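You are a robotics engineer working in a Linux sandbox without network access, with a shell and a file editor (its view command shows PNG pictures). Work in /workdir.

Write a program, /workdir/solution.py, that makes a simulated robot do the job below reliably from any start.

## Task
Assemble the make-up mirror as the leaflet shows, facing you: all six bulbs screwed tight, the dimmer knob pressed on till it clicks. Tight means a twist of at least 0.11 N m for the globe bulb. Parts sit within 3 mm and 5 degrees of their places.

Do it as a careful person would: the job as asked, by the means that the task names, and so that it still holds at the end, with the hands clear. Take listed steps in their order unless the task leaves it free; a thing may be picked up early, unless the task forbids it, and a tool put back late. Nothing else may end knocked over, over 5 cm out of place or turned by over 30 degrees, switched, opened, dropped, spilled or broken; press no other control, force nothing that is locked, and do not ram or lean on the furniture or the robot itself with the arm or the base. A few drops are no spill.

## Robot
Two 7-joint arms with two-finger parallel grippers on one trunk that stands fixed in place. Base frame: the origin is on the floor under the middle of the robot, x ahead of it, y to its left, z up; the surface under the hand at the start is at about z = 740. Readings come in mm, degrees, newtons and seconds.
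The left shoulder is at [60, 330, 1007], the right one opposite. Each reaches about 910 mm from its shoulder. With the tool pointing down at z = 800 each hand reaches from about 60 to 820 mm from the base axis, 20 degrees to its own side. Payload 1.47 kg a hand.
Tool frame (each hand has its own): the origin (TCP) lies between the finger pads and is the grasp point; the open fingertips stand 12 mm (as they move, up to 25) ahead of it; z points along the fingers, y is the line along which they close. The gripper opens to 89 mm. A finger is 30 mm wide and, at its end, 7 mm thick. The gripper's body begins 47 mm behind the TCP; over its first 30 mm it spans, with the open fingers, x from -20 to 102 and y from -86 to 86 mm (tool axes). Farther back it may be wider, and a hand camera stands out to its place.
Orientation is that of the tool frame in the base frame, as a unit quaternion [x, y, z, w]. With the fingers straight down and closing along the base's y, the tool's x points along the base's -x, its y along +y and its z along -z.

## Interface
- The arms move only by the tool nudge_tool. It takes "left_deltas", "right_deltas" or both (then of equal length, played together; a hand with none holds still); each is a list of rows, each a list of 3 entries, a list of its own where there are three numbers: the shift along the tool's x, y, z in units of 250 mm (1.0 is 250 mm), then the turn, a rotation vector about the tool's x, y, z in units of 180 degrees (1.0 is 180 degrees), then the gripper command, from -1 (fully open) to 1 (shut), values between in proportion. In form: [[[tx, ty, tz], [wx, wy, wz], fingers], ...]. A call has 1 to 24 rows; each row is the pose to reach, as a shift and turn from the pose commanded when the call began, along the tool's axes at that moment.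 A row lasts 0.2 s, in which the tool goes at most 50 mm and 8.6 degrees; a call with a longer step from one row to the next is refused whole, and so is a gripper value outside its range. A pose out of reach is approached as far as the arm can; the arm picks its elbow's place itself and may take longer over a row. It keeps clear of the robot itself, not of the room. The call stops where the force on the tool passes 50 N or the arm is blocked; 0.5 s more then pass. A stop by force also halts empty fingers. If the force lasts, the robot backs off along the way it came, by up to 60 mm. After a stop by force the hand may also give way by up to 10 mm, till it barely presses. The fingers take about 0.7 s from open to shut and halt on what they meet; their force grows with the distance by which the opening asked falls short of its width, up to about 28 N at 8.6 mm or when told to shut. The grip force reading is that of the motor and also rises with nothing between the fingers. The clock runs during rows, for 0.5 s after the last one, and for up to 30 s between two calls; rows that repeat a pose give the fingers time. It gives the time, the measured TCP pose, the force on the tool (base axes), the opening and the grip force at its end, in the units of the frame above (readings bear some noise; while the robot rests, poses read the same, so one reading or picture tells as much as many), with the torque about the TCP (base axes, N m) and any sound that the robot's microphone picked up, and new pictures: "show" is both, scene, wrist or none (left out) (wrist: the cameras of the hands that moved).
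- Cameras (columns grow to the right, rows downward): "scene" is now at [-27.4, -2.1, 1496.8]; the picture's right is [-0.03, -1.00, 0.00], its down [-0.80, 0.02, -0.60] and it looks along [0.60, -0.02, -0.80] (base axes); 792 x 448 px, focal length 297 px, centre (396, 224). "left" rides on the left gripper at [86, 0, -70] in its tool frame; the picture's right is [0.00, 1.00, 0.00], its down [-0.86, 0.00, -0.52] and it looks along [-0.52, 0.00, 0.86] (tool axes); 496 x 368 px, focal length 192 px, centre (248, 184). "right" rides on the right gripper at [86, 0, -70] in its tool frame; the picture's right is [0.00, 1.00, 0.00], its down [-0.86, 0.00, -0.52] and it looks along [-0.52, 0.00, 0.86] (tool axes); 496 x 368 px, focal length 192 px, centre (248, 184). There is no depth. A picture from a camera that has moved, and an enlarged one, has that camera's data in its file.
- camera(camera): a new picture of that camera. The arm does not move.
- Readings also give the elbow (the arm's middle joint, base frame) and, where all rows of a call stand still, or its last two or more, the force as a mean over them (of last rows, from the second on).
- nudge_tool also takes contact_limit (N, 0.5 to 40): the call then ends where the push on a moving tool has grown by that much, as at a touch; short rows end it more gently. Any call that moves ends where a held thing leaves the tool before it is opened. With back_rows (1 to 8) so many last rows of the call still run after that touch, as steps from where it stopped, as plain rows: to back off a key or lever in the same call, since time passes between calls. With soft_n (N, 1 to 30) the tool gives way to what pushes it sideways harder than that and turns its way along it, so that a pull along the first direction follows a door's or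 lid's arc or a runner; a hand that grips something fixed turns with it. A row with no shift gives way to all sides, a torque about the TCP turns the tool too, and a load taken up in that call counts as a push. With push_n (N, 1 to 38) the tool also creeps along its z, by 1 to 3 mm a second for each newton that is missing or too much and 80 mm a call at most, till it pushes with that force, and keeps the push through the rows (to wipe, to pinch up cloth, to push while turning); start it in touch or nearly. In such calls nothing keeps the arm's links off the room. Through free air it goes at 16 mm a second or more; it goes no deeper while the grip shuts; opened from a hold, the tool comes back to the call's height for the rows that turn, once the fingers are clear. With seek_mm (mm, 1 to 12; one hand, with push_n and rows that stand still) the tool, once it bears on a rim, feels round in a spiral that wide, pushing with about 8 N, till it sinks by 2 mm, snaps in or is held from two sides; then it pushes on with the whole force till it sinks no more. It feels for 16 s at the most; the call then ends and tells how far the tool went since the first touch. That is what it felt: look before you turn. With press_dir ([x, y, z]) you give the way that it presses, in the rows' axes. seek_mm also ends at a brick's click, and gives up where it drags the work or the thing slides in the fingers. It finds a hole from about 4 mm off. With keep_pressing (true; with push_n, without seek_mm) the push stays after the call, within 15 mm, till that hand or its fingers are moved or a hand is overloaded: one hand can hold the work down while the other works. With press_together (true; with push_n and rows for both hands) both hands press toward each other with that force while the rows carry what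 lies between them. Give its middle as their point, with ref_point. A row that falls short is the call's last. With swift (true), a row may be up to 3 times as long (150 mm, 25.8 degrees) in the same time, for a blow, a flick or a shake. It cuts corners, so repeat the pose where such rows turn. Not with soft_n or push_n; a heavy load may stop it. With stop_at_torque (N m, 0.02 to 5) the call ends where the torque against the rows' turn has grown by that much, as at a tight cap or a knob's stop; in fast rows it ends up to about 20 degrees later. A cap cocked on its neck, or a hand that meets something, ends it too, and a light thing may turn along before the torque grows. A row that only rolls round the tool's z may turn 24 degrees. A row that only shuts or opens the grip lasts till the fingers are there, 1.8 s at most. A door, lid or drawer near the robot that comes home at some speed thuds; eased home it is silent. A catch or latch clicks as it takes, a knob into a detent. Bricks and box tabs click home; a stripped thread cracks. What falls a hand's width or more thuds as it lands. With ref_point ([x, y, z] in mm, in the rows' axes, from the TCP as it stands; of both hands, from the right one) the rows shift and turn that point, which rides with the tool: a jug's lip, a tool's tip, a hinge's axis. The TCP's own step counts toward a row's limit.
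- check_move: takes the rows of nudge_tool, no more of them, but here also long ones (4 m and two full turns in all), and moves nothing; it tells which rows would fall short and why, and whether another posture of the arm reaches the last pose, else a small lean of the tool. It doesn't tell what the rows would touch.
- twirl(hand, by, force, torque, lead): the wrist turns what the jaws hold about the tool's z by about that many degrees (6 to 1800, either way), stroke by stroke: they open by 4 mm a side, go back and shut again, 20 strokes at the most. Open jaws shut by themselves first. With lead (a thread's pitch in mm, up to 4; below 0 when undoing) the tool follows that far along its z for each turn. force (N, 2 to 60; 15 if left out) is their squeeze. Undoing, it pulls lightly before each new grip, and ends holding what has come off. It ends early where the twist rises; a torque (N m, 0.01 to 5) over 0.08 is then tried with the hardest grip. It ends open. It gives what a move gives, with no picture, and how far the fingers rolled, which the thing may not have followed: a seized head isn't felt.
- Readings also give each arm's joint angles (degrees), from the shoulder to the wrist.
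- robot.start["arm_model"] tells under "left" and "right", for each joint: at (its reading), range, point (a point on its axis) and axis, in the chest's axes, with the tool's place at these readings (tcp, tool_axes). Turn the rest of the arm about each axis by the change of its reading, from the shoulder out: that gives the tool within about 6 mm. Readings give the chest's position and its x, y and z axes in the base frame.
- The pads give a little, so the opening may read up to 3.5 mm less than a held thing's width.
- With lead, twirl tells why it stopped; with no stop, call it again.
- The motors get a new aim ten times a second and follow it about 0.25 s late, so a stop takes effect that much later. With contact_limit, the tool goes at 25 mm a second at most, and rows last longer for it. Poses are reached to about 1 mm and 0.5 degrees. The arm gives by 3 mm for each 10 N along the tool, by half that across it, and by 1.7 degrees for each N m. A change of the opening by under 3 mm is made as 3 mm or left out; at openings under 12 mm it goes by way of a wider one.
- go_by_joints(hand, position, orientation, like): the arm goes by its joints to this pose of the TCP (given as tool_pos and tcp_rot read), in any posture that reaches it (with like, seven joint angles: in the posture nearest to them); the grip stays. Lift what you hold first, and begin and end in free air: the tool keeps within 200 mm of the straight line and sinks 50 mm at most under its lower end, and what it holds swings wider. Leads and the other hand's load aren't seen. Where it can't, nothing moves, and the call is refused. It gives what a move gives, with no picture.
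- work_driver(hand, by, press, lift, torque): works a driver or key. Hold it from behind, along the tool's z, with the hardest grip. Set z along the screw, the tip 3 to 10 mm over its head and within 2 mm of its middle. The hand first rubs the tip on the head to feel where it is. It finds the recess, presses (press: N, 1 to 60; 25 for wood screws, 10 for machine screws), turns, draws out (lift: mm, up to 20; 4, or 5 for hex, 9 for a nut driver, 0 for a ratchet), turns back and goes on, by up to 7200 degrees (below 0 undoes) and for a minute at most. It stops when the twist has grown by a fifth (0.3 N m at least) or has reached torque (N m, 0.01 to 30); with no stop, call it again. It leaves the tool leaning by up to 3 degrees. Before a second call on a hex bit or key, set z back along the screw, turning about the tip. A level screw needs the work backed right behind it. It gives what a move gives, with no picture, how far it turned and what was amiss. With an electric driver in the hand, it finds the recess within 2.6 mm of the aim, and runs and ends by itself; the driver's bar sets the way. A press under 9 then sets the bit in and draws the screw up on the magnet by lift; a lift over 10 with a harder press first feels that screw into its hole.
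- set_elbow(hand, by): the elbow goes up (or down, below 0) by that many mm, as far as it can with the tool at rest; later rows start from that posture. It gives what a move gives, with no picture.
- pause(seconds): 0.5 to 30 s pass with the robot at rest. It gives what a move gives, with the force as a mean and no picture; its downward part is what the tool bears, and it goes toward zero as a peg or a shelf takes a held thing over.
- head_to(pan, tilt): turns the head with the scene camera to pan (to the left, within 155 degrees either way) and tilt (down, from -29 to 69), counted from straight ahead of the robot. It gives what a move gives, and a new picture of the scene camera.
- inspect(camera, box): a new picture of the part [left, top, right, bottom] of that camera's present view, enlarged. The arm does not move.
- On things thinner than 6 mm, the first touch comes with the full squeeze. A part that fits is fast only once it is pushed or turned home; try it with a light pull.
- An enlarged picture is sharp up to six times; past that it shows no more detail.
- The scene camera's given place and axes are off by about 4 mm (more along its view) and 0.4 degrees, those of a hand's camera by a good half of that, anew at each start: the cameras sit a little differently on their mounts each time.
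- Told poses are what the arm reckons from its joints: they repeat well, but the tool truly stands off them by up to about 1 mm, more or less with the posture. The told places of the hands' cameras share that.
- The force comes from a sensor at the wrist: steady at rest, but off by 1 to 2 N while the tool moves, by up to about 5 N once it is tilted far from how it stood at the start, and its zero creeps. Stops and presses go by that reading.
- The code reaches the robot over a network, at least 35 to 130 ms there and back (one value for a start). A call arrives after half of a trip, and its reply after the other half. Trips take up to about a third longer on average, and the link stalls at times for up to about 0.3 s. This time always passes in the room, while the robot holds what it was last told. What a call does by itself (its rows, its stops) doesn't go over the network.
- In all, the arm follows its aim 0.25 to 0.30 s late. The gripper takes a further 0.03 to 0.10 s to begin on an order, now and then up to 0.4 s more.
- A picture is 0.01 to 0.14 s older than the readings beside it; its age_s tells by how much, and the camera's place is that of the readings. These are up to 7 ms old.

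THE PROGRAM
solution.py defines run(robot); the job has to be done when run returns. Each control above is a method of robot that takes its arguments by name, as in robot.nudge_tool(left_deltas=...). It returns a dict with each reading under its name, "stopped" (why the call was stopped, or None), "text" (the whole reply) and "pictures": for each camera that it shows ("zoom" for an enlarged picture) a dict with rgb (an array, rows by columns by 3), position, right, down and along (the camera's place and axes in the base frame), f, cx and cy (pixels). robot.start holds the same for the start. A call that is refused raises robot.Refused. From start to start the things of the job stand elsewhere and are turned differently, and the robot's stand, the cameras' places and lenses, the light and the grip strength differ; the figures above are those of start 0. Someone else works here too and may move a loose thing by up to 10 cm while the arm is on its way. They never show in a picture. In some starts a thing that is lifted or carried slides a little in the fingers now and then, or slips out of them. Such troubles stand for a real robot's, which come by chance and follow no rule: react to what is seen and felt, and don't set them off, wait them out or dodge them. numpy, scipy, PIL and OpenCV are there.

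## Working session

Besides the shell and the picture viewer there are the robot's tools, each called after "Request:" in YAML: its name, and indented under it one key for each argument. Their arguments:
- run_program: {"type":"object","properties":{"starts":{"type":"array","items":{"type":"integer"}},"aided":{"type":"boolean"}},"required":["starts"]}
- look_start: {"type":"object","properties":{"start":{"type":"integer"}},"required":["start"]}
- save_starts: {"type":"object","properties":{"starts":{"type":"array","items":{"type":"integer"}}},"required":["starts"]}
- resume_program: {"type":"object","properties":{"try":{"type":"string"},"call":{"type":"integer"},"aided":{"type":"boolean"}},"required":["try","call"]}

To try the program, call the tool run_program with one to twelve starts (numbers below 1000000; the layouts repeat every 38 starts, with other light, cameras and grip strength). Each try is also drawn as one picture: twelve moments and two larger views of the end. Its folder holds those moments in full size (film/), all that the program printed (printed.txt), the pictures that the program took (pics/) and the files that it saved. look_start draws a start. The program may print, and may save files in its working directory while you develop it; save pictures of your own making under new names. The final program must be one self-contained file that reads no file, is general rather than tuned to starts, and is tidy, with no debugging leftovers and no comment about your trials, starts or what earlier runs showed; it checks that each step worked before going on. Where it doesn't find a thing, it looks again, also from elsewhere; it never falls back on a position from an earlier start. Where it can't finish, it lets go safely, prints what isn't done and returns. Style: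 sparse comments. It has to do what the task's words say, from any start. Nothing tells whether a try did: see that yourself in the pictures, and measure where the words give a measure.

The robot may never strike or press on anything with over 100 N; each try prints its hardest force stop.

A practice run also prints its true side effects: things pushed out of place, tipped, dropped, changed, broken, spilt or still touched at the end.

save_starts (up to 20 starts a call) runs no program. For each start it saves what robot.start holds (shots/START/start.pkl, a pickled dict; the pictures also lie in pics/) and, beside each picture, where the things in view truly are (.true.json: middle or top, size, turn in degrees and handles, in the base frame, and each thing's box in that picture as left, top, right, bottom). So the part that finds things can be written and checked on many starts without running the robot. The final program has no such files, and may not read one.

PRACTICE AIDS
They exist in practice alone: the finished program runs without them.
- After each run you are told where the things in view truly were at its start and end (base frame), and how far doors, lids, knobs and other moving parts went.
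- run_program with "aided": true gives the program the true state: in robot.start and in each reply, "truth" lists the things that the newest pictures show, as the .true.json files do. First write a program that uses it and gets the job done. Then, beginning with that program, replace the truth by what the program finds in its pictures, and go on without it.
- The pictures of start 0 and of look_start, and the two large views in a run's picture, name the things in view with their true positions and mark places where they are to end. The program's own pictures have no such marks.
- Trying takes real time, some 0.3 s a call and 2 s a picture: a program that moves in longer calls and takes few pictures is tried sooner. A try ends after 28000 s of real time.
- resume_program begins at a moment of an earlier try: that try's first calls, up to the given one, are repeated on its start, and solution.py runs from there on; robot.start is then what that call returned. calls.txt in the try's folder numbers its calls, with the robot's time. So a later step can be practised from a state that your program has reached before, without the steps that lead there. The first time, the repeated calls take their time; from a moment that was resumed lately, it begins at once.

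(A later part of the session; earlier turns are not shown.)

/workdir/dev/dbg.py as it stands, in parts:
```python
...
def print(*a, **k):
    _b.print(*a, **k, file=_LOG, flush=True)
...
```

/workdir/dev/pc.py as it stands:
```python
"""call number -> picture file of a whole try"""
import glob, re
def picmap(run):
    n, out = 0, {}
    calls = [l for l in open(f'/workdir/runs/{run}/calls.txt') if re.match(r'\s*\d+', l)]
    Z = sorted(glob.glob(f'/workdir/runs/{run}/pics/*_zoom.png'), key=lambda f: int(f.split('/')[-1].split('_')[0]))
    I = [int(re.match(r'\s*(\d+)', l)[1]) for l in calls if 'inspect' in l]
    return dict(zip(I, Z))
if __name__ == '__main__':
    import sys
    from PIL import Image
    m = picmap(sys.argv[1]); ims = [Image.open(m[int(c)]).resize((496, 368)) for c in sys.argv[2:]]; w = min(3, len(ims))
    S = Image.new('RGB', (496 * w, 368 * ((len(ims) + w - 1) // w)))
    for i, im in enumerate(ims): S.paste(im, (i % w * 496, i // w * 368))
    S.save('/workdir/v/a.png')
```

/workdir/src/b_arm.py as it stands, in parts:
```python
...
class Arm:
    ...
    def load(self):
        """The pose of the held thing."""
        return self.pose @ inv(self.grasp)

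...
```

```bash
cd /workdir && cat src/i_frame.py src/j_bulbs.py src/k_run.py
```

```text
    # -- 4: the frame

    def raise_frame(self, arm):
        """Takes the frame by its top edge, tips it up on its tongue, takes it deeper and lifts it."""
        F, pitch, width = self.places['frame'], 35, 48
        edge = np.array([0, 120, -9.])

        def grasp(depth, side, over=0, lean=0):
            return turn(X, lean, edge) @ pointing((0, 144 - depth, over), -Y, side * X)

        def tipped(degrees):
            T = turn(F[:3, 0], min(degrees, 17), apply(F, (0, -100, -9))) @ F
            return turn(F[:3, 0], max(degrees - 17, 0), apply(T, TONGUE_END - 9 * Z)) @ T

        ways = [[shift(0, 0, 70) @ G @ shift(0, 0, -50), G @ shift(0, 0, -30), G, shift(0, 0, 170) @ G @ shift(0, 0, 60)]
                for G in (F @ grasp(16, side, width / 2 - 13, pitch) for side in (-1, 1))]
        gaps = [self.room.hand_clearance(between(way[:3], 15, 8), hand_balls(width), ('frame',)).min() for way in ways]
        side = (-1, 1)[arm.reach([(max(0, 8 - gap) if gap > 0 else np.inf, way) for gap, way in zip(gaps, ways)], width=width)]
        picture = arm.camera.look(apply(F, SOCKETS), 20)
        share, F = settle(picture, frame_outline, F)
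        if share < .4:
            raise Trouble('the frame is not where it was')
        G = F @ grasp(16, side, width / 2 - 13, pitch)
        arm.move(G @ shift(0, 0, -30), settle=1)
        if arm.move(G, step=6, settle=1, contact_limit=6) or not 26 < arm.grip(0) < 40:
            arm.grip(width)
            raise Trouble('the fingers missed the frame')
        arc = [G] + [tipped(a) @ grasp(18, side, 0, pitch - a) for a in (6, 12, 17, 23, 29, pitch)]
        arm.move(*arc[1:], step=15, settle=1)
        arm.grip(26)
        arm.move(arm.pose @ shift(0, 0, 36), step=10, settle=1)
        if not 14 < arm.grip(0) < 24:
            raise Trouble('the frame left the fingers')
        arm.held, arm.grasp = 'frame', grasp(54, side)
        self.raised = arm.side, arm.grasp, arc
        self.forget('frame')
        arm.move(shift(0, 0, 90) @ arm.pose, step=15, settle=1)

    def lay_frame(self):
        """Lays the frame back on its rest, the way it was raised."""
        side, grasp, arc = self.raised
        arm = getattr(self, side)
        if arm is not self.bearer:
            self.hand_over(arm.other, [grasp])
        stand = arc[-1] @ shift(0, 0, 36) @ inv(grasp) @ arm.grasp
        arm.travel(shift(0, 0, 90) @ stand, stand, step=25)
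        arm.move(shift(0, 0, 10) @ stand, step=20)
        arm.move(stand, step=2, contact_limit=3)
        arm.grip(26)
        arm.move(arc[-1], step=10, settle=1)
        arm.grip(0)
        arm.move(*arc[-2::-1], step=15, settle=1)
        self.release(arm, 48)

    def see_frame(self, camera, T, doubt=(6, 6, 6, 3, 3, 3)):
        picture = camera.look(apply(T, [*SOCKETS, TONGUE_END]), 30)
        guess = match(picture, frame_outline, [T @ turn(Z, a) for a in range(-8, 9)], 20)[1]
        return best(fit([picture], frame_outline, G, doubt, 4) for G in (T, guess))

    def check_frame(self, arm, doubt):
        """Looks how the frame hangs in the fingers."""
        if not 14 < arm.opening < 25:
            raise Slipped('the frame left the fingers')
        share, T = self.see_frame(self.scene, arm.load, doubt)
        if share < .45:
            raise Trouble('the frame is not seen in the fingers')
        arm.grasp = inv(T) @ arm.pose
        return T

    def hand_over(self, giver, grasps):
        """The other hand takes the upright frame by one of these grasps."""
        taker, sign = giver.other, getattr(self, self.raised[0]).sign
        places = [pose((x, self.table[1] / 2 + y * sign, z), np.array([-Y, Z, -X]).T)
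                  for x, y, z in ((450, 20, 1020), (420, 50, 1020), (480, 0, 1040), (400, 80, 1040))]
        U = places[giver.reach([(i, [U @ giver.grasp]) for i, U in enumerate(places)], step=30)]
        giver.move(U @ giver.grasp, settle=1)
        U = self.check_frame(giver, (3, 3, 1, 1, 1, 3))
        self.note('frame', U)
        try:
            G = U @ grasps[taker.reach([(0, [U @ G @ shift(0, 0, -100), U @ G]) for G in grasps], width=45)]
        finally:
            self.forget('frame')
        if taker.move(G, step=6, settle=1, contact_limit=6) or not 14 < taker.grip(0) < 24:
            taker.move(taker.pose, width=45, settle=3)
            taker.move(G @ shift(0, 0, -100), step=25)
            raise Trouble('the other hand missed the frame')
        giver.grip(50)
        giver.held, taker.held, taker.grasp = None, 'frame', inv(U) @ G
        giver.move(giver.pose @ shift(0, 0, -85), step=25)

    def fit_frame(self):
        if not self.bearer:
            self.stand_bulbs(self.lying)
            arm = self.left if self.places['frame'][1, 1] > 0 else self.right
            arm.other.park()
            self.raise_frame(arm)
        if self.bearer.side == self.raised[0]:
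            sign = self.bearer.sign
            self.hand_over(self.bearer, [pointing((62 * sign, 45, 0), -sign * X, side * Y) for side in (1, -1)])
        arm = self.bearer
        self.insert_frame(arm)
        arm.press(-Z, 8, 5)
        self.release(arm, 45, 70)
        self.fitted.add('frame')
        seat = self.places['foot'] @ SEATS['frame']
        share, T = self.see_frame(self.scene, seat)
        self.note('frame', T if share > .6 else seat)

    def insert_frame(self, arm):
        """Dips a corner of the tongue into the slot, leans it against the slot's walls, rights it and lowers it."""
        side, foot = -arm.sign, self.places['foot']
        corner, nook = TONGUE_END + (23 * side, 0, 9), SLOT + (23.6 * side, -9.6, 0)

        def at(inset, height, tilt):
            lean = turn(X, 12 * tilt) @ turn(Y, 5 * side * tilt) @ pose(rotation=SEATS['frame'][:3, :3])
            return foot @ shift(nook + (-side * inset, inset, height)) @ lean @ shift(-corner) @ arm.grasp

        def felt():
            return apply(inv(foot) @ arm.load, corner) - nook

        arm.travel(at(3, 40, 0), at(3, 10, 1), at(0, -32, 0), step=25, skip=('foot',))
        for _ in range(3):
            arm.move(at(3, 18, 0), step=15, settle=1)
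            self.check_frame(arm, (3, 3, .5, .2, .2, 3))
            share, T = fit_foot(self.scene.look(foot[:3, 3], 110), foot)
            if share < .3 or norm(T[:3, 3] - foot[:3, 3]) > 4:
                raise Trouble('the foot is not where it was')
            nook = SLOT + (23.6 * side, -9.6, 0)
            arm.move(at(3, 14, 1), at(3, 5, 1), step=12, swing=3, settle=1)
            arm.move(at(3, -4.5, 1), step=1.5, settle=1, contact_limit=2)
            depth = felt()[2]
            if depth < -2:
                arm.move(at(-2.5, depth - .5, 1), step=2, settle=1)
                nook = nook + felt() * (1, 1, 0)
                arm.move(at(-.5, depth - .5, 1), at(-.5, min(depth - 1.5, -4), 0), step=8, swing=2)
                arm.move(at(-.3, -8, 0), at(.5, -14, 0), at(.5, -35, 0), step=3, contact_limit=5)
                if felt()[2] < -27:
                    return
            arm.move(shift(0, 0, 15 - felt()[2]) @ arm.pose, step=6)
        raise Trouble('the frame does not go into its slot')

    # -- 5: the bulbs

    def fetch_bulb(self, arm, name):
        """Takes a standing bulb end on and draws it out of its holder."""
        floor = self.spot(self.holder_under(self.spot(name))) - 13 * Z

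        def refit(picture, T):
            share, centre = fit_globe(picture, match(picture, globe_outline, [shift(T[:3, 3])], 12, 1)[1][:3, 3])
            leans = norm((centre - floor)[:2]) > 3.5
            return share, pointing(centre, floor - centre if leans else -Z, T[:3, 0])

        self.note(name, bulb_at(level(self.spot(name), floor[2] + BULB_TIP), -Z))
        grasps = [(0, turn(Z, roll) @ shift(0, 0, -END_DEPTH), None) for roll in range(0, 360, 15)]
        self.take(arm, name, grasps, 2 * GLOBE, refit, square=True)
        arm.move(arm.pose @ shift(0, 0, -20), arm.pose @ shift(0, 0, -70), step=20, settle=1)
        self.check_bulb(arm)

    def check_bulb(self, arm):
        """Looks how a bulb held end on sits in the fingers."""
        picture = arm.camera.look(apply(arm.load, [0 * Z, 22 * Z]), 27)
        share, B = fit_held(picture, arm.load)
        if abs(arm.opening - 2 * GLOBE + 1.5) > 5:
            raise Slipped('the bulb left the fingers')
        if share < .45:
            raise Trouble('the bulb is not seen in the fingers')
        arm.grasp = inv(pointing(B[:3, 3], B[:3, 2], arm.pose[:3, 0])) @ arm.pose

    def socket(self, k, mouth=None):
        """A socket's pose; a seen mouth tells how the frame leans in its slot."""
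        if mouth is None:
            return self.places['frame'] @ shift(SOCKETS[k])
        M = self.places['foot'] @ SEATS['frame'] @ shift(SOCKETS[k])
        lean = np.degrees((apply(inv(M), mouth)[2] + 1) / (SOCKETS[k] - TONGUE_END)[1])
        M = pose(mouth, (M @ turn(X, np.clip(lean, -2.3, 2.3)))[:3, :3])
        self.note('frame', M @ shift(-SOCKETS[k]))
        return M

    def face_socket(self, arm, k, grasp, width=None):
        """Brings the hand before a socket, with room for long strokes; gives their first roll and their span."""
        M, rolls = self.socket(k), np.arange(0, 675, 15)
        gaps = self.roomy([facing(M, TIGHT + END_DEPTH, roll) for roll in rolls], 50, skip=('frame', lit(k)))
        sweeps = [(first, span, gaps[(rolls >= first) & (rolls <= first + span)].min())
                  for span in (300, 255, 210, 165) for first in rolls[:24]]
        ways = [(3000 / span + max(0, 12 - gap) / 3 if gap > 4 else np.inf,
                 [facing(M, out, first + roll) @ grasp for out, roll in ((85, 0), (LOOSE, 0), (LOOSE, span / 2), (TIGHT, span))])
                for first, span, gap in sweeps]
        return sweeps[arm.reach(ways, width=width)][:2]

    def see_socket(self, arm, k):
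        M = self.socket(k)
        picture = arm.camera.look(M[:3, 3], 32)
        M = match(picture, mouth_outline, [M @ shift(0, 0, out) for out in (0, -6, 6, -12, 12)], 12, 1)[1]
        share, M = fit([picture], mouth_outline, M, (4, 4, 6, 0, 0, 0), 1.5)
        if share < .55:
            raise Trouble('a socket is not where it was')
        return self.socket(k, M[:3, 3])

    def standing_out(self, arm):
        """How far the held globe is seen to stand out from the socket."""
        share, out = fit_collar(arm.camera.look(apply(arm.load, LOOSE * Z), 26), arm.load)
        return out if share > .5 else np.nan

    def start_thread(self, arm, k, first, span):
        """Sets the held bulb into a socket and turns it till the thread holds it against a light pull."""
        for push in (1, 1.5, 2, 2.5):
            M = self.see_socket(arm, k)
            self.check_bulb(arm)
            axis = inv(arm.grasp)
            arm.move(facing(M, 44, first) @ arm.grasp, step=15, settle=1)
            arm.move(facing(M, LOOSE - push, first) @ arm.grasp, step=1.5, settle=1, contact_limit=4)
            if not self.standing_out(arm) > LOOSE + 1.5:
                start = arm.pose
                cocked = arm.roll(span, span * LEAD, 8, axis, stop_at_torque=.12)
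                before, turned = self.standing_out(arm), rolled(start, arm.pose)
                if not cocked:
                    resisted = arm.move(arm.pose @ shift(0, 0, -2.5), step=1.25, settle=1, contact_limit=4)
                    if resisted or self.standing_out(arm) < before + 1.2:
                        return turned
                arm.roll(-turned, -turned * LEAD, 8, axis)
            if arm.move(facing(M, 50, first) @ arm.grasp, step=2, contact_limit=4):
                return 0
            arm.move(facing(M, 85, first) @ arm.grasp, settle=1)
        raise Trouble('a bulb does not catch in its socket')

    def regrip(self, arm, k, first):
        """Shuts the open fingers on a globe that sits in its socket."""
        out = max(TIGHT, LOOSE - self.turned[k] * LEAD)
        B = facing(self.socket(k), out, first)
        share, B = fit_limb(arm.camera.look(B[:3, 3], 34), B, 12)
        if share < .55:
            raise Trouble('a bulb is not seen in its socket')
        B = facing(self.socket(k, apply(B, out * Z)), out, first)
        self.note(lit(k), B)
        arm.move(B @ shift(0, 0, -END_DEPTH), step=15, settle=1)
        idle = arm.twist
        if abs(arm.grip(0) - 2 * GLOBE + 1.5) > 4:
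            raise Trouble('the fingers missed a bulb')
        return idle

    def tighten(self, arm, k, first, span):
        """Turns a started bulb stroke by stroke, at last in small steps, till it holds the twist."""
        seated = self.turned[k] > FREE_TURNS + 150
        for _ in range(14):
            idle, start = self.regrip(arm, k, first), arm.pose
            for pace, end in ((22, min(span, FREE_TURNS - self.turned[k])), (8, span)):
                rest = end - rolled(start, arm.pose)
                if rest > 2 * pace and not seated:
                    seated = arm.roll(rest, rest * LEAD, pace, stop_at_torque=.12)
            steps = 0
            while seated and rolled(start, arm.pose) < span and idle - arm.twist < TWIST:
                arm.roll(3, pace=3)
                steps += 1
                seated = steps < 3 or idle - arm.twist > .06
            held, turned = arm.twist, rolled(start, arm.pose)
            self.turned[k] += turned
            arm.grip(49)
            if arm.twist - held > TWIST - .02 and self.turned[k] > FREE_TURNS:
                self.tight.add(k)
                return arm.move(arm.pose @ shift(0, 0, -65), step=25)
            seated = seated or arm.twist - held > .09
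            arm.roll(-turned)
        raise Trouble('a bulb does not come tight')

    def fit_bulb(self):
        """Screws in one more bulb."""
        for k in set(self.turned) - self.tight:
            arm = self.arms[k % 2]
            arm.other.park()
            return self.tighten(arm, k, *self.face_socket(arm, k, shift(0, 0, -END_DEPTH), 49))
        name = self.next_bulb()
        arm = self.arms_by(self.spot(name))[0]
        k = max(set(range(6)) - self.tight, key=lambda k: (self.arms[k % 2] is arm, k))
        self.fetch_bulb(arm, name)
        first, span = self.face_socket(arm, k, arm.grasp)
        start = facing(self.socket(k), 0, first)
        self.turned[k] = self.start_thread(arm, k, first, span)
        self.fitted.add(lit(k))
        arm.grip(49)
        arm.held = None
        arm.roll(-rolled(start, arm.pose))
        self.tighten(arm, k, first, span)

    def next_bulb(self):
        """The name of a bulb that stands in a holder and has been looked at."""
        for _ in range(6):
            if not self.loose('bulb'):
                self.search('bulb')
            standing = [name for name in self.loose('bulb') if name not in self.lying()]
            if not standing:
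                self.stand_bulbs(self.lying)
                continue
            name = min(standing, key=lambda n: (self.arms_by(self.spot(n))[0].parked, self.spot(n)[0]))
            arm = self.arms_by(self.spot(name))[0]
            arm.other.park()
            if name in self.seen:
                return name
            self.look_round(arm, self.spot(name))
        raise Trouble('no bulb can be taken end on')

    # -- setbacks

    def search(self, kind):
        """Looks for a missing thing with the scene camera, then with the hands' cameras."""
        self.survey()
        for arm in self.arms:
            for x, y in ((130, 380), (330, 380), (480, 160), (330, 130), (130, 130)):
                if self.loose(kind):
                    return
                point = self.table + (x, y * arm.sign, 0)
                try:
                    picture = self.look_round(arm, point, reach=190)
                except Cramped:
                    continue
                if kind in ROUND:
                    self.note_round(kind, picture, point, 190)
                elif kind != 'bulb':
                    (self.note_foot if kind == 'foot' else self.note_frame)(picture, point, 190)
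            arm.park()
        if not self.loose(kind):
            raise Trouble(f'no {kind} is to be seen')

    def set_down(self, arm):
        """Puts the held thing back where it was taken, or failing that straight down."""
        T = arm.source
        try:
            if arm.held != 'foot':
                arm.travel(*[shift(0, 0, up) @ T @ arm.grasp for up in (60, 0)])
                arm.move(shift(0, 0, 17) @ T @ arm.grasp, step=20)
                if self.holder_under(T[:3, 3]):
                    arm.insert(T, -Z, 6)
        except Slipped:
            return
        except Trouble as trouble:
            print(f'Setback: {trouble}.')
        arm.move(shift(0, 0, TABLE - arm.pose[2, 3]) @ arm.pose, step=5, contact_limit=2.5)

    def clear_hand(self, arm):
        """Lets go of what the hand holds, unless it is the frame, and draws it back from what is near."""
        if arm.held and arm.opening > 10:
            if arm is self.bearer:
                return arm.move(shift(0, 0, 40) @ arm.pose, step=10, contact_limit=15)
            self.set_down(arm)
        arm.held = None
        if arm.width < arm.opening - 3:
            arm.grip(min(89, arm.opening + 10))
        if self.room.hand_clearance(arm.pose, arm.balls()) < 30:
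            arm.move(arm.pose @ shift(0, 0, -65), step=15, contact_limit=15)

    def next_step(self):
        if not self.calibrated:
            return self.prepare
        if 'knob' in self.fitted and 'foot' in self.fitted and not self.snaps:
            return self.press_knob
        for name, step in (('foot', self.turn_foot), ('knob', self.fit_knob), ('dish', self.fit_dish), ('frame', self.fit_frame)):
            if name not in self.fitted:
                if self.bearer:
                    return step if name == 'frame' else self.lay_frame
                return step if name in self.places else lambda: self.search(name)
        return self.fit_bulb if len(self.tight) < 6 else None

    def work(self):
        """Takes the steps in their order; after a setback it clears the hands, looks again and goes on."""
        in_a_row, unsure = 0, False
        while in_a_row < 6 and self.setbacks < 25:
            try:
                if unsure:
                    for arm in self.arms:
                        self.clear_hand(arm)
                    self.survey() if self.calibrated else None
                    unsure = False
                step = self.next_step()
                if step is None:
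                    self.survey()
                    if self.next_step() is None:
                        return
                else:
                    step()
                    in_a_row = 0
            except (Trouble, self.robot.Refused) as trouble:
                print(f'Setback: {trouble}.')
                in_a_row, unsure, self.setbacks = in_a_row + 1, True, self.setbacks + 1

    def finish(self):
        for arm in self.arms:
            for act in (self.lay_frame if self.bearer else lambda: None, lambda: self.clear_hand(arm), arm.park):
                try:
                    act()
                except (Trouble, self.robot.Refused) as trouble:
                    print(f'Setback: {trouble}.')
        undone = [f'the {name} is not in place' for name in ('foot', 'knob', 'dish', 'frame') if name not in self.fitted]
        undone += [f'{6 - len(self.tight)} of the bulbs are not tight'] * (len(self.tight) < 6)
        print('Not done: ' + '; '.join(undone) + '.' if undone else 'The mirror is assembled and all six bulbs are tight.')


def run(robot):
    job = Job(robot)
    try:
        job.work()
    finally:
        job.finish()
```

```bash
cd /workdir && ls dev runs | head -150 && cat dev/dbg.py dev/mk.sh dev/e16.py dev/e15.py dev/ed.py dev/sm.py dev/lg.sh dev/fake.py dev/off.py
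```

```text
dev:
dbg.py
e10.py
e11.py
e12.py
e13.py
e14.py
e15.py
e16.py
e8.py
e9.py
ed.py
fake.py
geo.py
geo2.py
geo3.py
held.py
k0.py
k1.py
lg.sh
log.sh
mk.sh
off.py
pc.py
rect.py
sheet.py
sm.py
t.py
t1.py
t2.py
t3.py
t4.py
t5.py
t6.py
t7.py
t8.py
t9.py
tab.py
top.py
u1.py
u2.py
u3.py
vt.py
x0.py
x1.py

runs:
002_start1
003_start0
004_start0
005_start0
006_start0
007_start17
008_start0
008_start17
009_start1
009_start11
009_start13
009_start14
009_start16
009_start18
009_start2
009_start3
009_start4
009_start6
010_start1
010_start11
010_start14
010_start6
011_start1
012_start1
013_start1
014_start1
015_start1
016_start0
016_start1
017_start1
018_start0
018_start1
019_start0
020_start0
021_start0
022_start0
023_start0
024_start0
025_start0
026_start0
027_start0
028_start0
029_start1
029_start11
029_start2
029_start6


# ---- development only
import time as _time, pickle as _pickle, builtins as _b, os as _os, traceback as _tb
np.set_printoptions(precision=2, suppress=True, linewidth=200)
_LOG = None if _os.environ.get('FAKE') else open('log.txt', 'w')
def print(*a, **k):
    _b.print(*a, **k, file=_LOG, flush=True)
def _f(v, d=1): return '[' + ' '.join(f'{x:.{d}f}' for x in v) + ']'
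def _call(job, name, **k):
    r = getattr(job.robot, name)(**k); job.state = r = {**job.state, **r}; job.calls = getattr(job, 'calls', 0) + 1; job.snaps += 'heard: snap' in r['text']
    for t in r.get('truth') or []:
        if name in ('inspect', 'camera'): job.__dict__.setdefault('truths', []).append((job.calls, t))
    if name in ('inspect', 'camera'):
        if k['camera'] != 'scene' and name == 'inspect' and _os.environ.get('CAMLOG', ''):
            print('   cam', _f((inv(getattr(job, k['camera']).pose) @ camera_pose(r['pictures']['zoom']))[:3, 3], 2))
        return r
    h = k.get('hand') or ('left' if 'left_deltas' in k else 'right' if 'right_deltas' in k else getattr(job, '_h', 'left'))
    job._h = h
    extra = [l for l in r['text'].split('\n') if not l.startswith(('t:', 'left_', 'right_', 'chest', 'head pan', 'truth', 'left joints', 'right joints'))]
    o = ' '.join(f'{a}={b}' for a, b in k.items() if a not in ('left_deltas', 'right_deltas', 'hand', 'position', 'orientation', 'like', 'press_dir', 'ref_point'))
    n = len(k.get(h + '_deltas', []))
    print(f"#{job.calls} t={r['t']} {name[:4]}{n or ''} {h[0].upper()} {o} p={_f(r[h+'_tool_pos'])} F={_f(r[h+'_contact_force'])} T={_f(r[h+'_torque'],2)} op={r[h+'_opening']} q={_f(r[h+'_joint angles'],0)}", ' | '.join(extra)[:300])
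    return r
Bench.call = _call
def _wrap(cls, name, after=None, quiet=False):
    f = getattr(cls, name)
    def g(self, *a, **k):
        quiet or print(f'>> {name}', *[x.side if isinstance(x, Arm) else x for x in a if isinstance(x, (str, Arm))]); t = _time.process_time()
        try: r = f(self, *a, **k)
        except Trouble as e: print(f'!! {name}: {e}'); raise
        if after: after(self, r, *a)
        return r
    setattr(cls, name, g)
def tcentre(name, T):
    k = name.split()[0]
    return apply(T, {'bulb': (0, 0, 10.7), 'knob': (0, 0, -9), 'dish': (0, 0, -13), 'foot': (0, 0, 27), 'frame': (0, -31, 8), 'board': (0, 0, 2.5)}[k])
def versus(job, name, T, tag=''):
    """compares a pose with the newest truth"""
    key = {'bulb': 'globe', 'frame': 'mirror frame'}.get(name.split()[0], name.split()[0]); c = tcentre(name, T)
    L = [(n, t) for n, t in getattr(job, 'truths', [])[-150:] if key in t['name']]
    if not L: return
    near = [(n, t) for n, t in L if norm(np.array(t['centre']) - c) < 25] or L
    n, t = max(near, key=lambda x: (x[0], -norm(np.array(x[1]['centre']) - c)))
    tilt = angle(T[:3, 2], -Z if key == 'globe' else Z)
    print(f"   {tag} {name} at {_f(c)} err {_f(c - t['centre'])} yaw {yaw_of(T):.1f}/{t['yaw']} tilt {tilt:.1f}/{t['tilt']} (#{n})")
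def _places(job, r, *a):
    for n, T in job.places.items():
        if n.split()[0] in ('bulb', 'knob', 'dish', 'foot', 'frame') and n not in job.fitted and (not a or norm(T[:3, 3] - a[1]) < 150): versus(job, n, T)
_wrap(Bench, 'survey', _places); _wrap(Bench, 'look_round', _places)
_wrap(Bench, 'calibrate', lambda j, r, arm: (print('   mount', arm.camera.mount), versus(j, 'frame', j.places['frame'])))
_wrap(Bench, 'take', lambda j, r, arm, *a: print('   grasp', _f(inv(arm.grasp)[:3, 3]), 'axis', _f(arm.grasp[2, :3], 2), 'tool', _f(arm.pose[:3, 2], 2)))
_wrap(Job, 'look_at_foot', lambda j, r, *a: versus(j, 'foot', r))
_wrap(Bench, 'check_hold', lambda j, r, arm, *a: (print('   grasp', _f(inv(arm.grasp)[:3, 3]), 'axis', _f(arm.grasp[2, :3], 2)), versus(j, arm.held, arm.load)))
for _n in ('stand_bulb', 'turn_foot', 'fit_knob', 'press_knob', 'fit_dish', 'fit_frame', 'lay_frame', 'hand_over', 'insert_frame', 'fit_bulb', 'clear_hand', 'set_down', 'search'):
    if hasattr(Job, _n): _wrap(Job, _n)
def save(job, tag):
    S = {k: v for k, v in job.__dict__.items() if not callable(v) and k not in ('robot', 'left', 'right', 'arms', 'scene', 'room', 'truths', 'state')}
    D = dict(S=S, things=job.room.things, start=job.first, lens=job.scene.lens, smount=job.scene.mount, state={k: v for k, v in job.state.items() if k != 'pictures'},
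             arms=[dict(mount=a.camera.mount, **{k: v for k, v in a.__dict__.items() if k not in ('job', 'room', 'chain', 'camera', 'other')}) for a in job.arms])
    S.pop('first'); _pickle.dump(D, open(f'state_{tag}.pkl', 'wb')); print(f'== saved {tag} at call {job.calls}')
def begin(robot, path=None):
    if not path:
        job = Job(robot); job.first = robot.start; return job
    D = _pickle.load(open(path, 'rb')); now = robot.start
    class R:
        start, Refused = D['start'], robot.Refused
        def __getattr__(s, n): return getattr(robot, n)
    job = Job(R()); job.first = D['start']; job.state = {**D['state'], **now, 'pictures': {'scene': D['lens']}}
    job.scene = Camera(job, 'scene', lambda: np.eye(4)); job.scene.mount = D['smount']; job.__dict__.update(D['S']); job.room.things = D['things']
    for a, d in zip(job.arms, D['arms']): a.camera.mount = d.pop('mount'); a.__dict__.update(d)
    return job
def steps(job, *names):
    try:
        for n in names: getattr(job, n)(); save(job, n)
    except Exception:
        print(_tb.format_exc()[-700:]); _b.print('FAILED', _tb.format_exc()[-100:]); save(job, 'failed'); return True
def _show(name, f):
    def after(j, r, *a): print(f'   {name}:', f(j, r, *a))
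    _wrap(Job, name, after, True)
_show('check_bulb', lambda j, r, arm: f"grasp {_f(inv(arm.grasp)[:3, 3], 2)} axis {_f(arm.grasp[2, :3], 3)}")
_show('see_socket', lambda j, r, arm, k: f"{k} {_f(r[:3, 3])} z {_f(r[:3, 2], 3)} vs seat {_f(apply(inv(j.places['foot'] @ SEATS['frame'] @ shift(SOCKETS[k])), r[:3, 3]))}")
_show('face_socket', lambda j, r, *a: r)
_show('standing_out', lambda j, r, *a: f'{r:.1f}')
_show('start_thread', lambda j, r, *a: r)
_show('regrip', lambda j, r, arm, k, *a: f"idle {r:.3f} turned {j.turned[k]:.0f} at {_f(j.spot(lit(k)))}")
_show('tighten', lambda j, r, arm, k, *a: f"turned {j.turned[k]:.0f}")
_show('check_frame', lambda j, r, arm, *a: (versus(j, 'frame', r), f"grasp {_f(arm.grasp[:3, 3])} {_f(rotvec(arm.grasp))}")[1])
def _next(job, _f0=Job.next_step):
    step = _f0(job)
    if step and job.scene and hasattr(job, 'first'): save(job, f'c{job.calls}')
    if getattr(job, 'until', None) and job.until(job): raise KeyboardInterrupt
    return step
Job.next_step = _next
def go(job, until=None):
    job.until = until
    try:
        job.work(); job.finish()
    except KeyboardInterrupt: pass
    except Exception:
        print(_tb.format_exc()[-1200:]); _b.print('CRASH', _tb.format_exc()[-150:]); save(job, 'failed')
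    _b.print('setbacks', job.setbacks, 'fitted', len(job.fitted), 'tight', len(job.tight), 'cpu', int(_time.process_time()))
cd /workdir; cat src/*.py dev/dbg.py dev/$1.py > solution.py; python3 -c "import ast;ast.parse(open('solution.py').read())"
def run(robot):
    go(begin(robot))
def run(robot):
    job = begin(robot, '/workdir/runs/022_start0/state_framed.pkl'); job.calls = 205; job.forget('bulb 29'); job.fitted |= {'foot'}; job.calibrated = True; job.snaps = 1
    go(job, lambda j: len(j.tight) >= 2 or j.setbacks > 1)
def sub(f, a, b, n=1):
    f = f if '/' in f else __import__('glob').glob(f'/workdir/src/{f}_*.py')[0]
    s = open(f).read(); assert s.count(a) >= 1, (f, a[:60]); assert n != 1 or s.count(a) == 1, (f, a[:60], s.count(a)); open(f, 'w').write(s.replace(a, b))
def span(f, a, b, new):
    f = f if '/' in f else __import__('glob').glob(f'/workdir/src/{f}_*.py')[0]
    s = open(f).read(); assert s.count(a) == 1, (a, s.count(a)); i = s.index(a); j = s.index(b, i) if b else len(s); open(f, 'w').write(s[:i] + new + s[j:])
import sys, re, glob
for pat in sys.argv[1:]:
  for d in sorted(glob.glob(f'/workdir/runs/{pat}*')):
    out, call, t = [], 0, 0
    for i, l in enumerate(open(d + '/log.txt'), 1):
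        m = re.match(r'#(\d+) t=([\d.]+)', l)
        if m:
            call, t = int(m[1]), float(m[2])
            if 'seek_mm' in l: out.append('seek' + ('' if 'stopped' in l else '-LONG') + f'@{i}')
            if 'heard' in l: out.append(re.search(r'heard[^|\n]*', l)[0] + f'@{i}')
            F = [abs(float(x)) for x in re.search(r'F=\[([^\]]*)', l)[1].split()]
            if max(F) > 12 and 'push_n' not in l and max(F[:2]) > 9: out.append(f'F{max(F):.0f}@{i}')
        elif l.startswith('>> ') and l.split()[1] in ('turn_foot', 'fit_knob', 'press_knob', 'fit_dish', 'fit_frame', 'lay_frame', 'fit_bulb', 'stand_bulb', 'search', 'set_down'):
            out.append(l.split()[1].replace('fit_', '').replace('stand_bulb', 'sb').replace('turn_', '') + f'@{i}')
        elif l.startswith(('Setback', 'Not done', 'The mirror', 'Traceback')) or 'Error' in l: out.append(f'\n   L{i} #{call} t={t:.0f} {l.strip()[:150]}\n     ')
    print(d.split('/')[-1], ' '.join(out), '\n')
# usage: lg.sh run from to [width]
sed -n "${2:-1},${3:-\$}p" /workdir/runs/$1/log.txt | sed 's/ q=\[[^]]*\]//; s/the force on the tool changed by as much as was asked.*/TOUCH/; s/ (left hand)//; s/ (right hand)//' | cut -c1-${4:-170}
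"""kinematic stand-in for the robot: catches coding errors and tests planning offline"""
import os; os.environ['FAKE'] = '1'; os.environ['OMP_NUM_THREADS'] = '1'
import pickle, json, sys, time, numpy as np
from scipy.spatial.transform import Rotation
class Fake:
    class Refused(Exception): pass
    def __init__(s, start, M):
        s.M = M; s.start = pickle.load(open(f'/workdir/shots/{start}/start.pkl', 'rb')); s.r = dict(s.start)
        L = []
        for c in ['scene', 'left', 'right']:
            for t in json.load(open(f'/workdir/shots/{start}/pics/000_{c}.true.json'))['things']:
                if not any(t['name'] == u['name'] and t['centre'] == u['centre'] for u in L): L.append(t)
        s.start['truth'] = s.r['truth'] = L; s.r['text'] = ''
        s.ch = {h: M.Chain(s.start['arm_model'][h], M.pose(s.start['chest position'])) for h in ('left', 'right')}
        s.q = {h: np.radians(s.start[h + '_joint angles']) for h in s.ch}; s.t = 0
    def out(s, dt):
        s.t += dt; s.r = dict(s.r); s.r['t'] = round(s.t, 1)
        for h in s.ch:
            T = s.ch[h].forward(s.q[h][None])[0][0]; s.r[h + '_tool_pos'] = T[:3, 3].tolist(); s.r[h + '_tcp_rot'] = Rotation.from_matrix(T[:3, :3]).as_quat().tolist(); s.r[h + '_joint angles'] = np.degrees(s.q[h]).tolist()
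        return s.r
    def nudge_tool(s, **k):
        s.r['text'] = ''
        for h in s.ch:
            if h + '_deltas' not in k: continue
            rows = k[h + '_deltas']; assert len(rows) <= 24
            T = s.ch[h].forward(s.q[h][None])[0][0]
            P = [T @ s.M.twist(np.r_[np.array(r[0]) * 250, np.array(r[1]) * 180]) for r in rows]
            path, miss = s.ch[h].follow(s.q[h][None], P); s.q[h] = path[0, -1]
            if miss[0] > 2 or (path[0] < s.ch[h].limits[:, 0]).any() or (path[0] > s.ch[h].limits[:, 1]).any(): s.r['text'] = 'out of reach'
            s.r[h + '_opening'] = round(89 * (1 - rows[-1][2]) / 2, 1)
        return s.out(.2 * len(rows) + .6)
    def go_by_joints(s, hand, position, orientation, like):
        d = np.abs(np.degrees(s.q[hand]) - like).max(); s.q[hand] = np.radians(like); return s.out(1 + d / 50)
    def pause(s, seconds): return s.out(seconds)
    def camera(s, **k): return s.out(.1)
    def inspect(s, **k): return {'pictures': {'zoom': s.start['pictures']['scene']}, 'text': '', 'stopped': None, 'truth': s.r['truth']}
    def head_to(s, **k): return {**s.out(1), 'pictures': {'scene': s.start['pictures']['scene']}}
    def __getattr__(s, n): return lambda **k: s.out(1)
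if __name__ == '__main__':
    sys.path.insert(0, '/workdir'); import solution as M
    for st in sys.argv[1:]:
        t = time.time(); M.run(Fake(int(st), M)); print('cpu', time.time() - t)
"""offline: load a saved job state"""
exec(open('/workdir/dev/vt.py').read())
exec(open('/workdir/dev/dbg.py').read())
class Dummy:
    class Refused(Exception): pass
    start = {}
def load(run, tag): return begin(Dummy(), f'/workdir/runs/{run}/state_{tag}.pkl')
```

View /workdir/start0/pics/000_scene.png

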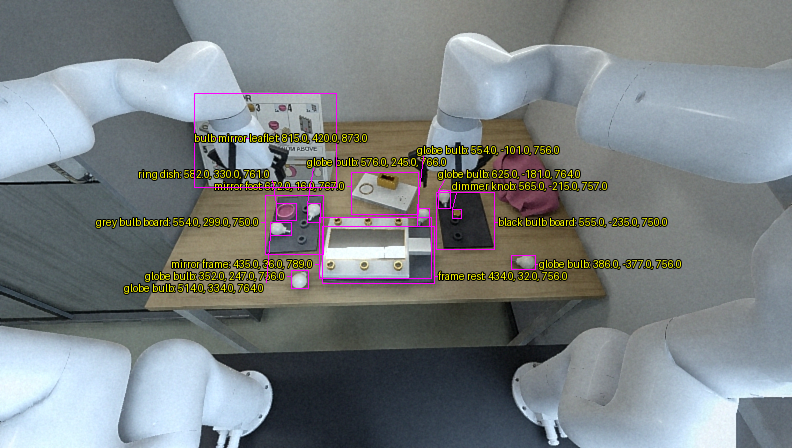

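```bash
cd /workdir && python3 dev/sm.py 029 | cut -c1-260; cat dev/u3.py | head -60; cat dev/held.py | head -40; cat dev/vt.py | head -60
```

```text
029_start1 foot@41 knob@59 heard: snap@85 dish@89 frame@117 sb@119 sb@142 sb@148 sb@170 sb@173 seek@192 sb@195 sb@216 seek@235 sb@241 sb@264 sb@286 sb@308 sb@330 sb@353 sb@376 sb@398 sb@420 sb@442 sb@464 sb@486 sb@508 bulb@562 bulb@631 bulb@684 
   L688 #532 t=792 Setback: the left arm finds no way there.
      bulb@700 bulb@769 
   L771 #605 t=892 Setback: the right arm finds no way back.
      bulb@781 sb@786 sb@810 
   L824 #641 t=939 Setback: the left arm finds no way there.
      set_down@826 bulb@840 sb@844 seek@865 
   L871 #675 t=984 Setback: the left arm finds no way there.
      
   L877 #676 t=990 Setback: the left arm finds no way back.
      
   L882 #676 t=990 Setback: the left arm finds no way back.
      
   L887 #676 t=990 Setback: the left arm finds no way back.
      
   L889 #676 t=990 Setback: the left arm finds no way back.
      
   L891 #676 t=990 Not done: 3 of the bulbs are not tight.
      

029_start11 foot@42 
   L94 #77 t=114 Setback: the left arm finds no way there.
      foot@110 
   L114 #79 t=117 Setback: the left arm finds no way there.
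      foot@129 
   L133 #79 t=117 Setback: the left arm finds no way there.
      foot@148 
   L152 #79 t=117 Setback: the left arm finds no way there.
      foot@167 
   L171 #79 t=117 Setback: the left arm finds no way there.
      foot@186 
   L190 #79 t=117 Setback: the left arm finds no way there.
      
   L193 #79 t=117 Not done: the foot is not in place; the knob is not in place; the dish is not in place; the frame is not in place; 6 of the bulbs are not tight.
      

029_start2 foot@41 knob@59 heard: snap@86 dish@90 frame@119 sb@121 sb@144 
   L150 #112 t=163 Setback: the bulb is not where it was.
      frame@162 sb@167 sb@190 sb@212 bulb@268 bulb@342 bulb@393 
   L397 #319 t=488 Setback: the left arm finds no way there.
      bulb@407 
   L423 #337 t=513 Setback: the right arm finds no way there.
      set_down@426 bulb@439 bulb@511 bulb@564 bulb@618 sb@624 
   L700 #580 t=909 The mirror is assembled and all six bulbs are tight.
      

029_start6 foot@41 knob@60 
   L72 #49 t=84 Setback: the knob is not where it was.
      knob@87 
   L98 #63 t=101 Setback: the knob is not where it was.
      knob@113 
   L124 #76 t=119 Setback: the knob is not where it was.
      knob@139 
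   L150 #89 t=137 Setback: the knob is not where it was.
      knob@165 
   L176 #102 t=156 Setback: the knob is not where it was.
      knob@191 
   L202 #115 t=176 Setback: the knob is not where it was.
      
   L206 #117 t=178 Not done: the knob is not in place; the dish is not in place; the frame is not in place; 6 of the bulbs are not tight.
      

exec(open('/workdir/dev/held.py').read())
C = cases('029_start1') + cases('029_start2')
def v1(p, B, P): return fit_limb(p, B)
def limb2(P, B):
    y = None
    def make(view):
        y = view[:3, :3].T @ P[:3, 1]; ax = view[:3, :3].T @ B[:3, 2]
        def o(eye):
            r = ball(eye, GLOBE, ANY, 64); return r[(np.abs(r[:, 6:9] @ y) < CUT) & (r[:, 6:9] @ ax < .75)]
        return o
    return make
def v2(p, B, P, reach=6):
    way = unit(B[:3, 3] - p.pose[:3, 3]); V = pointing(B[:3, 3], way, p.pose[:3, 0]); o = limb2(P, B)(V)
    views = [V @ shift(0, 0, d) for d in np.arange(-reach, reach + 1, 3)]
    F = [fit([p], o, W, (2, 2, 4, 0, 0, 0), 1.2) for W in [V] + [match(p, o, [W], reach, .7)[1] for W in views]]
    s, W = max(F, key=lambda f: f[0] - .015 * norm(f[1][:3, 3] - B[:3, 3]))
    return s, pose(W[:3, 3], B[:3, :3])
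for c in C:
    row = f"{c['run'][-2:]} {c['call']:4d} {c['side'][0]} {'E' if c['end'] else 's'} prior {apply(inv(c['P']), c['B'][:3, 3])}"
    s, T = v1(c['p'], c['B'], c['P']); row += f" | {s:.2f} {apply(inv(c['P']), T[:3, 3]).round(1)}"
    for CUT in (2, .9):
        s, T = v2(c['p'], c['B'], c['P']); row += f" | {s:.2f} {apply(inv(c['P']), T[:3, 3]).round(1)}"
    print(row)
exec(open('/workdir/dev/off.py').read()); exec(open('/workdir/dev/pc.py').read().split('if __name__')[0])
def vec(s): return np.array([float(x) for x in s.split()])
def cases(run):
    job = load(run, sorted(glob.glob(f'/workdir/runs/{run}/state_c*.pkl'))[0].split('state_')[1][:-4]); m = picmap(run)
    side, prior, call, out, name = None, None, 0, [], ''
    L = open(f'/workdir/runs/{run}/log.txt').read().split('\n')
    for i, l in enumerate(L):
        if l.startswith('>> take'): side, name = l.split()[2:4]; prior = None
        g = re.match(r'   grasp \[(.*?)\] axis \[(.*?)\] tool', l)
        if g: prior = vec(g[1]), vec(g[2])
        c = re.match(r'#(\d+)', l)
        if c: call = int(c[1])
        if name == 'bulb' and prior and (l.startswith('>> check_hold') or 'check_bulb:' in l):
            k = call + 1 + ('see_socket' in L[i - 1]); arm = getattr(job, side); p = pic(m[k], arm.camera); P = p.told @ inv(arm.camera.offset)
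            out.append(dict(run=run, call=k, p=p, P=P, B=P @ bulb_at(*prior), end='check_bulb' in l, side=side))
    return out
"""offline vision test helpers"""
import os; os.environ['FAKE']='1'; os.environ['OMP_NUM_THREADS']='1'
import glob, json, re, time, pickle
from PIL import Image
exec(''.join(open(f).read() for f in sorted(glob.glob('/workdir/src/*.py'))))
np.set_printoptions(precision=2, suppress=True, linewidth=200)
class Cam:
    def __init__(s): s.mount = np.zeros(6)
def shot(f):
    p = json.load(open(f.replace('.png', '.json'))); p['rgb'] = np.array(Image.open(f).convert('RGB')); return p
def pic(f, cam=None):
    s = shot(f); p = Picture(s, cam or Cam()); p.rgb = s['rgb']; p.name = f; return p
def zooms(d): return sorted(glob.glob(d + '/pics/*_zoom.png'))
def draw(p, items, sc=2, crop=None):
    im = cv2.resize(p.rgb, None, fx=sc, fy=sc, interpolation=cv2.INTER_CUBIC); U = []
    for outline, T in items:
        e, u, n = p.trace(outline(p.eye(T)), T); U.append(u)
        for a, b in zip(u, n):
            q = ((a + .5) * sc - .5); cv2.circle(im, tuple((q * 8).astype(int)), 8, (0, 255, 255), -1, cv2.LINE_AA, 3)
    if crop and len(np.vstack(U)):
        U = np.vstack(U) * sc; c = (U.min(0) + U.max(0)) / 2; im = cv2.getRectSubPix(im, (crop, crop), tuple(map(float, c)))
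    return im
def sheet(ims, cols, out='/workdir/v/a.png'):
    h = max(i.shape[0] for i in ims); w = max(i.shape[1] for i in ims); S = np.zeros((h * ((len(ims) + cols - 1) // cols), w * cols, 3), 'u1')
    for k, i in enumerate(ims): S[k // cols * h:k // cols * h + i.shape[0], k % cols * w:k % cols * w + i.shape[1]] = i
    Image.fromarray(S).save(out)
def label(im, t): im = np.ascontiguousarray(im); cv2.putText(im, t, (3, 14), 0, .45, (255, 255, 0), 1, cv2.LINE_AA); return im
def survey(d):
    """scene overview, calibration pictures and close-ups of an e9 run"""
    Z_ = zooms(d); T = json.load(open(d + '/truth.json')); names = [l.split(None, 2)[2].strip() for l in open(d + '/log.txt') if l.startswith('PIC')]
    st = int(d.split('start')[-1]); cams = {'left': Cam(), 'right': Cam()}; out = dict(truth=T, cal={'left': [], 'right': []}, close=[], cams=cams, scene=[f for f in Z_[:4]])
    c = [t for t in T if t['name'] == 'mirror frame'][0]; k = 4
    nl = sum(1 for n in names if 'foot' not in n and json.loads(n[n.index('['):])[1] > c['centre'][1])
    for h, ns in (('left', names[:nl]), ('right', names[nl:])):
        out['cal'][h] = [pic(f, cams[h]) for f in Z_[k:k + 3]]; k += 3
        for n in ns:
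            cc = json.loads(n[n.index('['):]); out['close'].append(([t for t in T if t['centre'] == cc][0], pic(Z_[k], cams[h]))); k += 1
    out['F'] = flat(*c['centre'][:2], 781, c['yaw']) @ shift(0, 31, 0); return out
def misses(p, outline, T, window=1.5):
    """signed edge misses in mm (outward +), edges"""
    edges, u, normals = p.trace(outline(p.eye(T)), T); k = p.f / apply(inv(p.pose) @ T, edges[:, :3])[:, 2]
    m, b = p.edges_near(u, normals, edges[:, 9:], max(3, window * k.mean()))
    return m / k, b, edges
def tune(make, x0, cases, steps, rounds=2):
    """cases(outline) -> [(picture, T)]; coordinate search on robust miss"""
    def cost(x):
        o = make(*x); m = np.concatenate([misses(p, o, T)[0] for p, T in cases(o)]); return np.mean(1 - np.exp(-(m / .5) ** 2)), np.median(np.abs(m))
    x = np.array(x0, float); best = cost(x)
    for r in range(rounds):
        for i in range(len(x)):
            for sg in (1, -1):
                while steps[i]:
                    y = x.copy(); y[i] += sg * steps[i] / (r + 1); c = cost(y)
                    if c[0] < best[0] - 1e-3: x, best = y, c
                    else: break
        print(x, best)
    return x
def surveys():
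    Ss = [survey(d) for d in sorted(glob.glob('/workdir/runs/010*'))]
    for S in Ss:
```

```bash
cd /workdir && ls runs/029_start1 runs/029_start1/pics | head -80; python3 - <<'E'
import json
for s in range(20):
    L=[]
    for c in ['scene','left','right']:
        for t in json.load(open(f'/workdir/shots/{s}/pics/000_{c}.true.json'))['things']:
            if not any(t['name']==u['name'] and t['centre']==u['centre'] for u in L): L.append(t)
    if s==0: print(L[0], [t['name'] for t in L])
    f=[t for t in L if 'foot' in t['name']]; r=[t for t in L if 'frame rest' in t['name']]
    print(s, 'foot', f and (f[0]['centre'], f[0]['yaw']), 'rest', r and (r[0]['centre'], r[0]['yaw']), 'nb', sum('globe' in t['name'] for t in L), len(L))
E
```

```text
runs/029_start1:
calls.txt
film
film.png
log.txt
pics
printed.txt
solution.py
state_c30.pkl
state_c422.pkl
state_c44.pkl
state_c485.pkl
state_c532.pkl
state_c542.pkl
state_c605.pkl
state_c612.pkl
state_c654.pkl
state_c68.pkl
state_c91.pkl

runs/029_start1/pics:
000_left.json
000_left.png
000_right.json
000_right.png
000_scene.json
000_scene.png
001_scene.json
001_scene.png
005_zoom.json
005_zoom.png
006_zoom.json
006_zoom.png
007_zoom.json
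007_zoom.png
008_zoom.json
008_zoom.png
009_zoom.json
009_zoom.png
011_zoom.json
011_zoom.png
013_zoom.json
013_zoom.png
016_zoom.json
016_zoom.png
018_zoom.json
018_zoom.png
022_zoom.json
022_zoom.png
025_zoom.json
025_zoom.png
027_zoom.json
027_zoom.png
030_zoom.json
030_zoom.png
031_zoom.json
031_zoom.png
032_zoom.json
032_zoom.png
033_zoom.json
033_zoom.png
034_zoom.json
034_zoom.png
035_zoom.json
035_zoom.png
036_zoom.json
036_zoom.png
040_zoom.json
040_zoom.png
053_zoom.json
053_zoom.png
056_zoom.json
056_zoom.png
057_zoom.json
057_zoom.png
058_zoom.json
058_zoom.png
059_zoom.json
059_zoom.png
062_zoom.json
{'name': 'mirror foot', 'centre': [672.0, 16.0, 767.0], 'size': [200.0, 115.0, 54.0], 'yaw': -113.0, 'tilt': 0, 'foot_top_z': [740.0, 794.0], 'box': [351, 172, 418, 214]} ['mirror foot', 'mirror frame', 'ring dish', 'dimmer knob', 'globe bulb', 'globe bulb', 'globe bulb', 'globe bulb', 'globe bulb', 'globe bulb', 'grey bulb board', 'black bulb board', 'frame rest', 'bulb mirror leaflet']
0 foot ([672.0, 16.0, 767.0], -113.0) rest ([434.0, 32.0, 756.0], -92.0) nb 6 14
1 foot ([663.0, -140.0, 767.0], -100.0) rest ([418.0, -123.0, 756.0], -84.0) nb 6 13
2 foot ([641.0, -9.0, 767.0], 14.0) rest ([369.0, 42.0, 756.0], -85.0) nb 6 13
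3 foot ([629.0, -211.0, 767.0], -16.0) rest ([385.0, -106.0, 756.0], -92.0) nb 6 14
4 foot ([700.0, -37.0, 767.0], -88.0) rest ([495.0, 35.0, 756.0], -90.0) nb 6 13
5 foot ([654.0, 23.0, 767.0], -7.0) rest ([406.0, 25.0, 756.0], -82.0) nb 6 14
6 foot ([575.0, 88.0, 767.0], 145.0) rest ([338.0, 91.0, 756.0], -93.0) nb 6 14
7 foot ([643.0, -3.0, 767.0], -106.0) rest ([428.0, 33.0, 756.0], -90.0) nb 6 13
8 foot ([610.0, 44.0, 767.0], -113.0) rest ([354.0, 71.0, 756.0], -89.0) nb 6 13
9 foot ([684.0, -149.0, 767.0], -88.0) rest ([462.0, -118.0, 756.0], -83.0) nb 6 13
10 foot ([579.0, 28.0, 767.0], -156.0) rest ([322.0, 35.0, 756.0], -86.0) nb 6 14
11 foot ([778.0, -124.0, 767.0], 3.0) rest [] nb 6 11
12 foot ([736.0, -102.0, 767.0], -92.0) rest ([525.0, -107.0, 756.0], -93.0) nb 6 13
13 foot ([697.0, -100.0, 767.0], -8.0) rest ([437.0, -60.0, 756.0], -91.0) nb 6 13
14 foot ([692.0, -83.0, 767.0], -169.0) rest ([437.0, -83.0, 756.0], -89.0) nb 6 13
15 foot ([682.0, 60.0, 767.0], -9.0) rest ([430.0, 31.0, 756.0], -96.0) nb 6 13
16 foot ([691.0, -126.0, 767.0], -7.0) rest ([406.0, -113.0, 756.0], -89.0) nb 6 13
17 foot ([572.0, -136.0, 767.0], -25.0) rest ([335.0, -69.0, 756.0], -92.0) nb 6 14
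18 foot ([633.0, 33.0, 767.0], -89.0) rest ([431.0, 24.0, 756.0], -85.0) nb 6 13
19 foot ([577.0, 117.0, 767.0], -90.0) rest ([371.0, 38.0, 756.0], -89.0) nb 6 13
```

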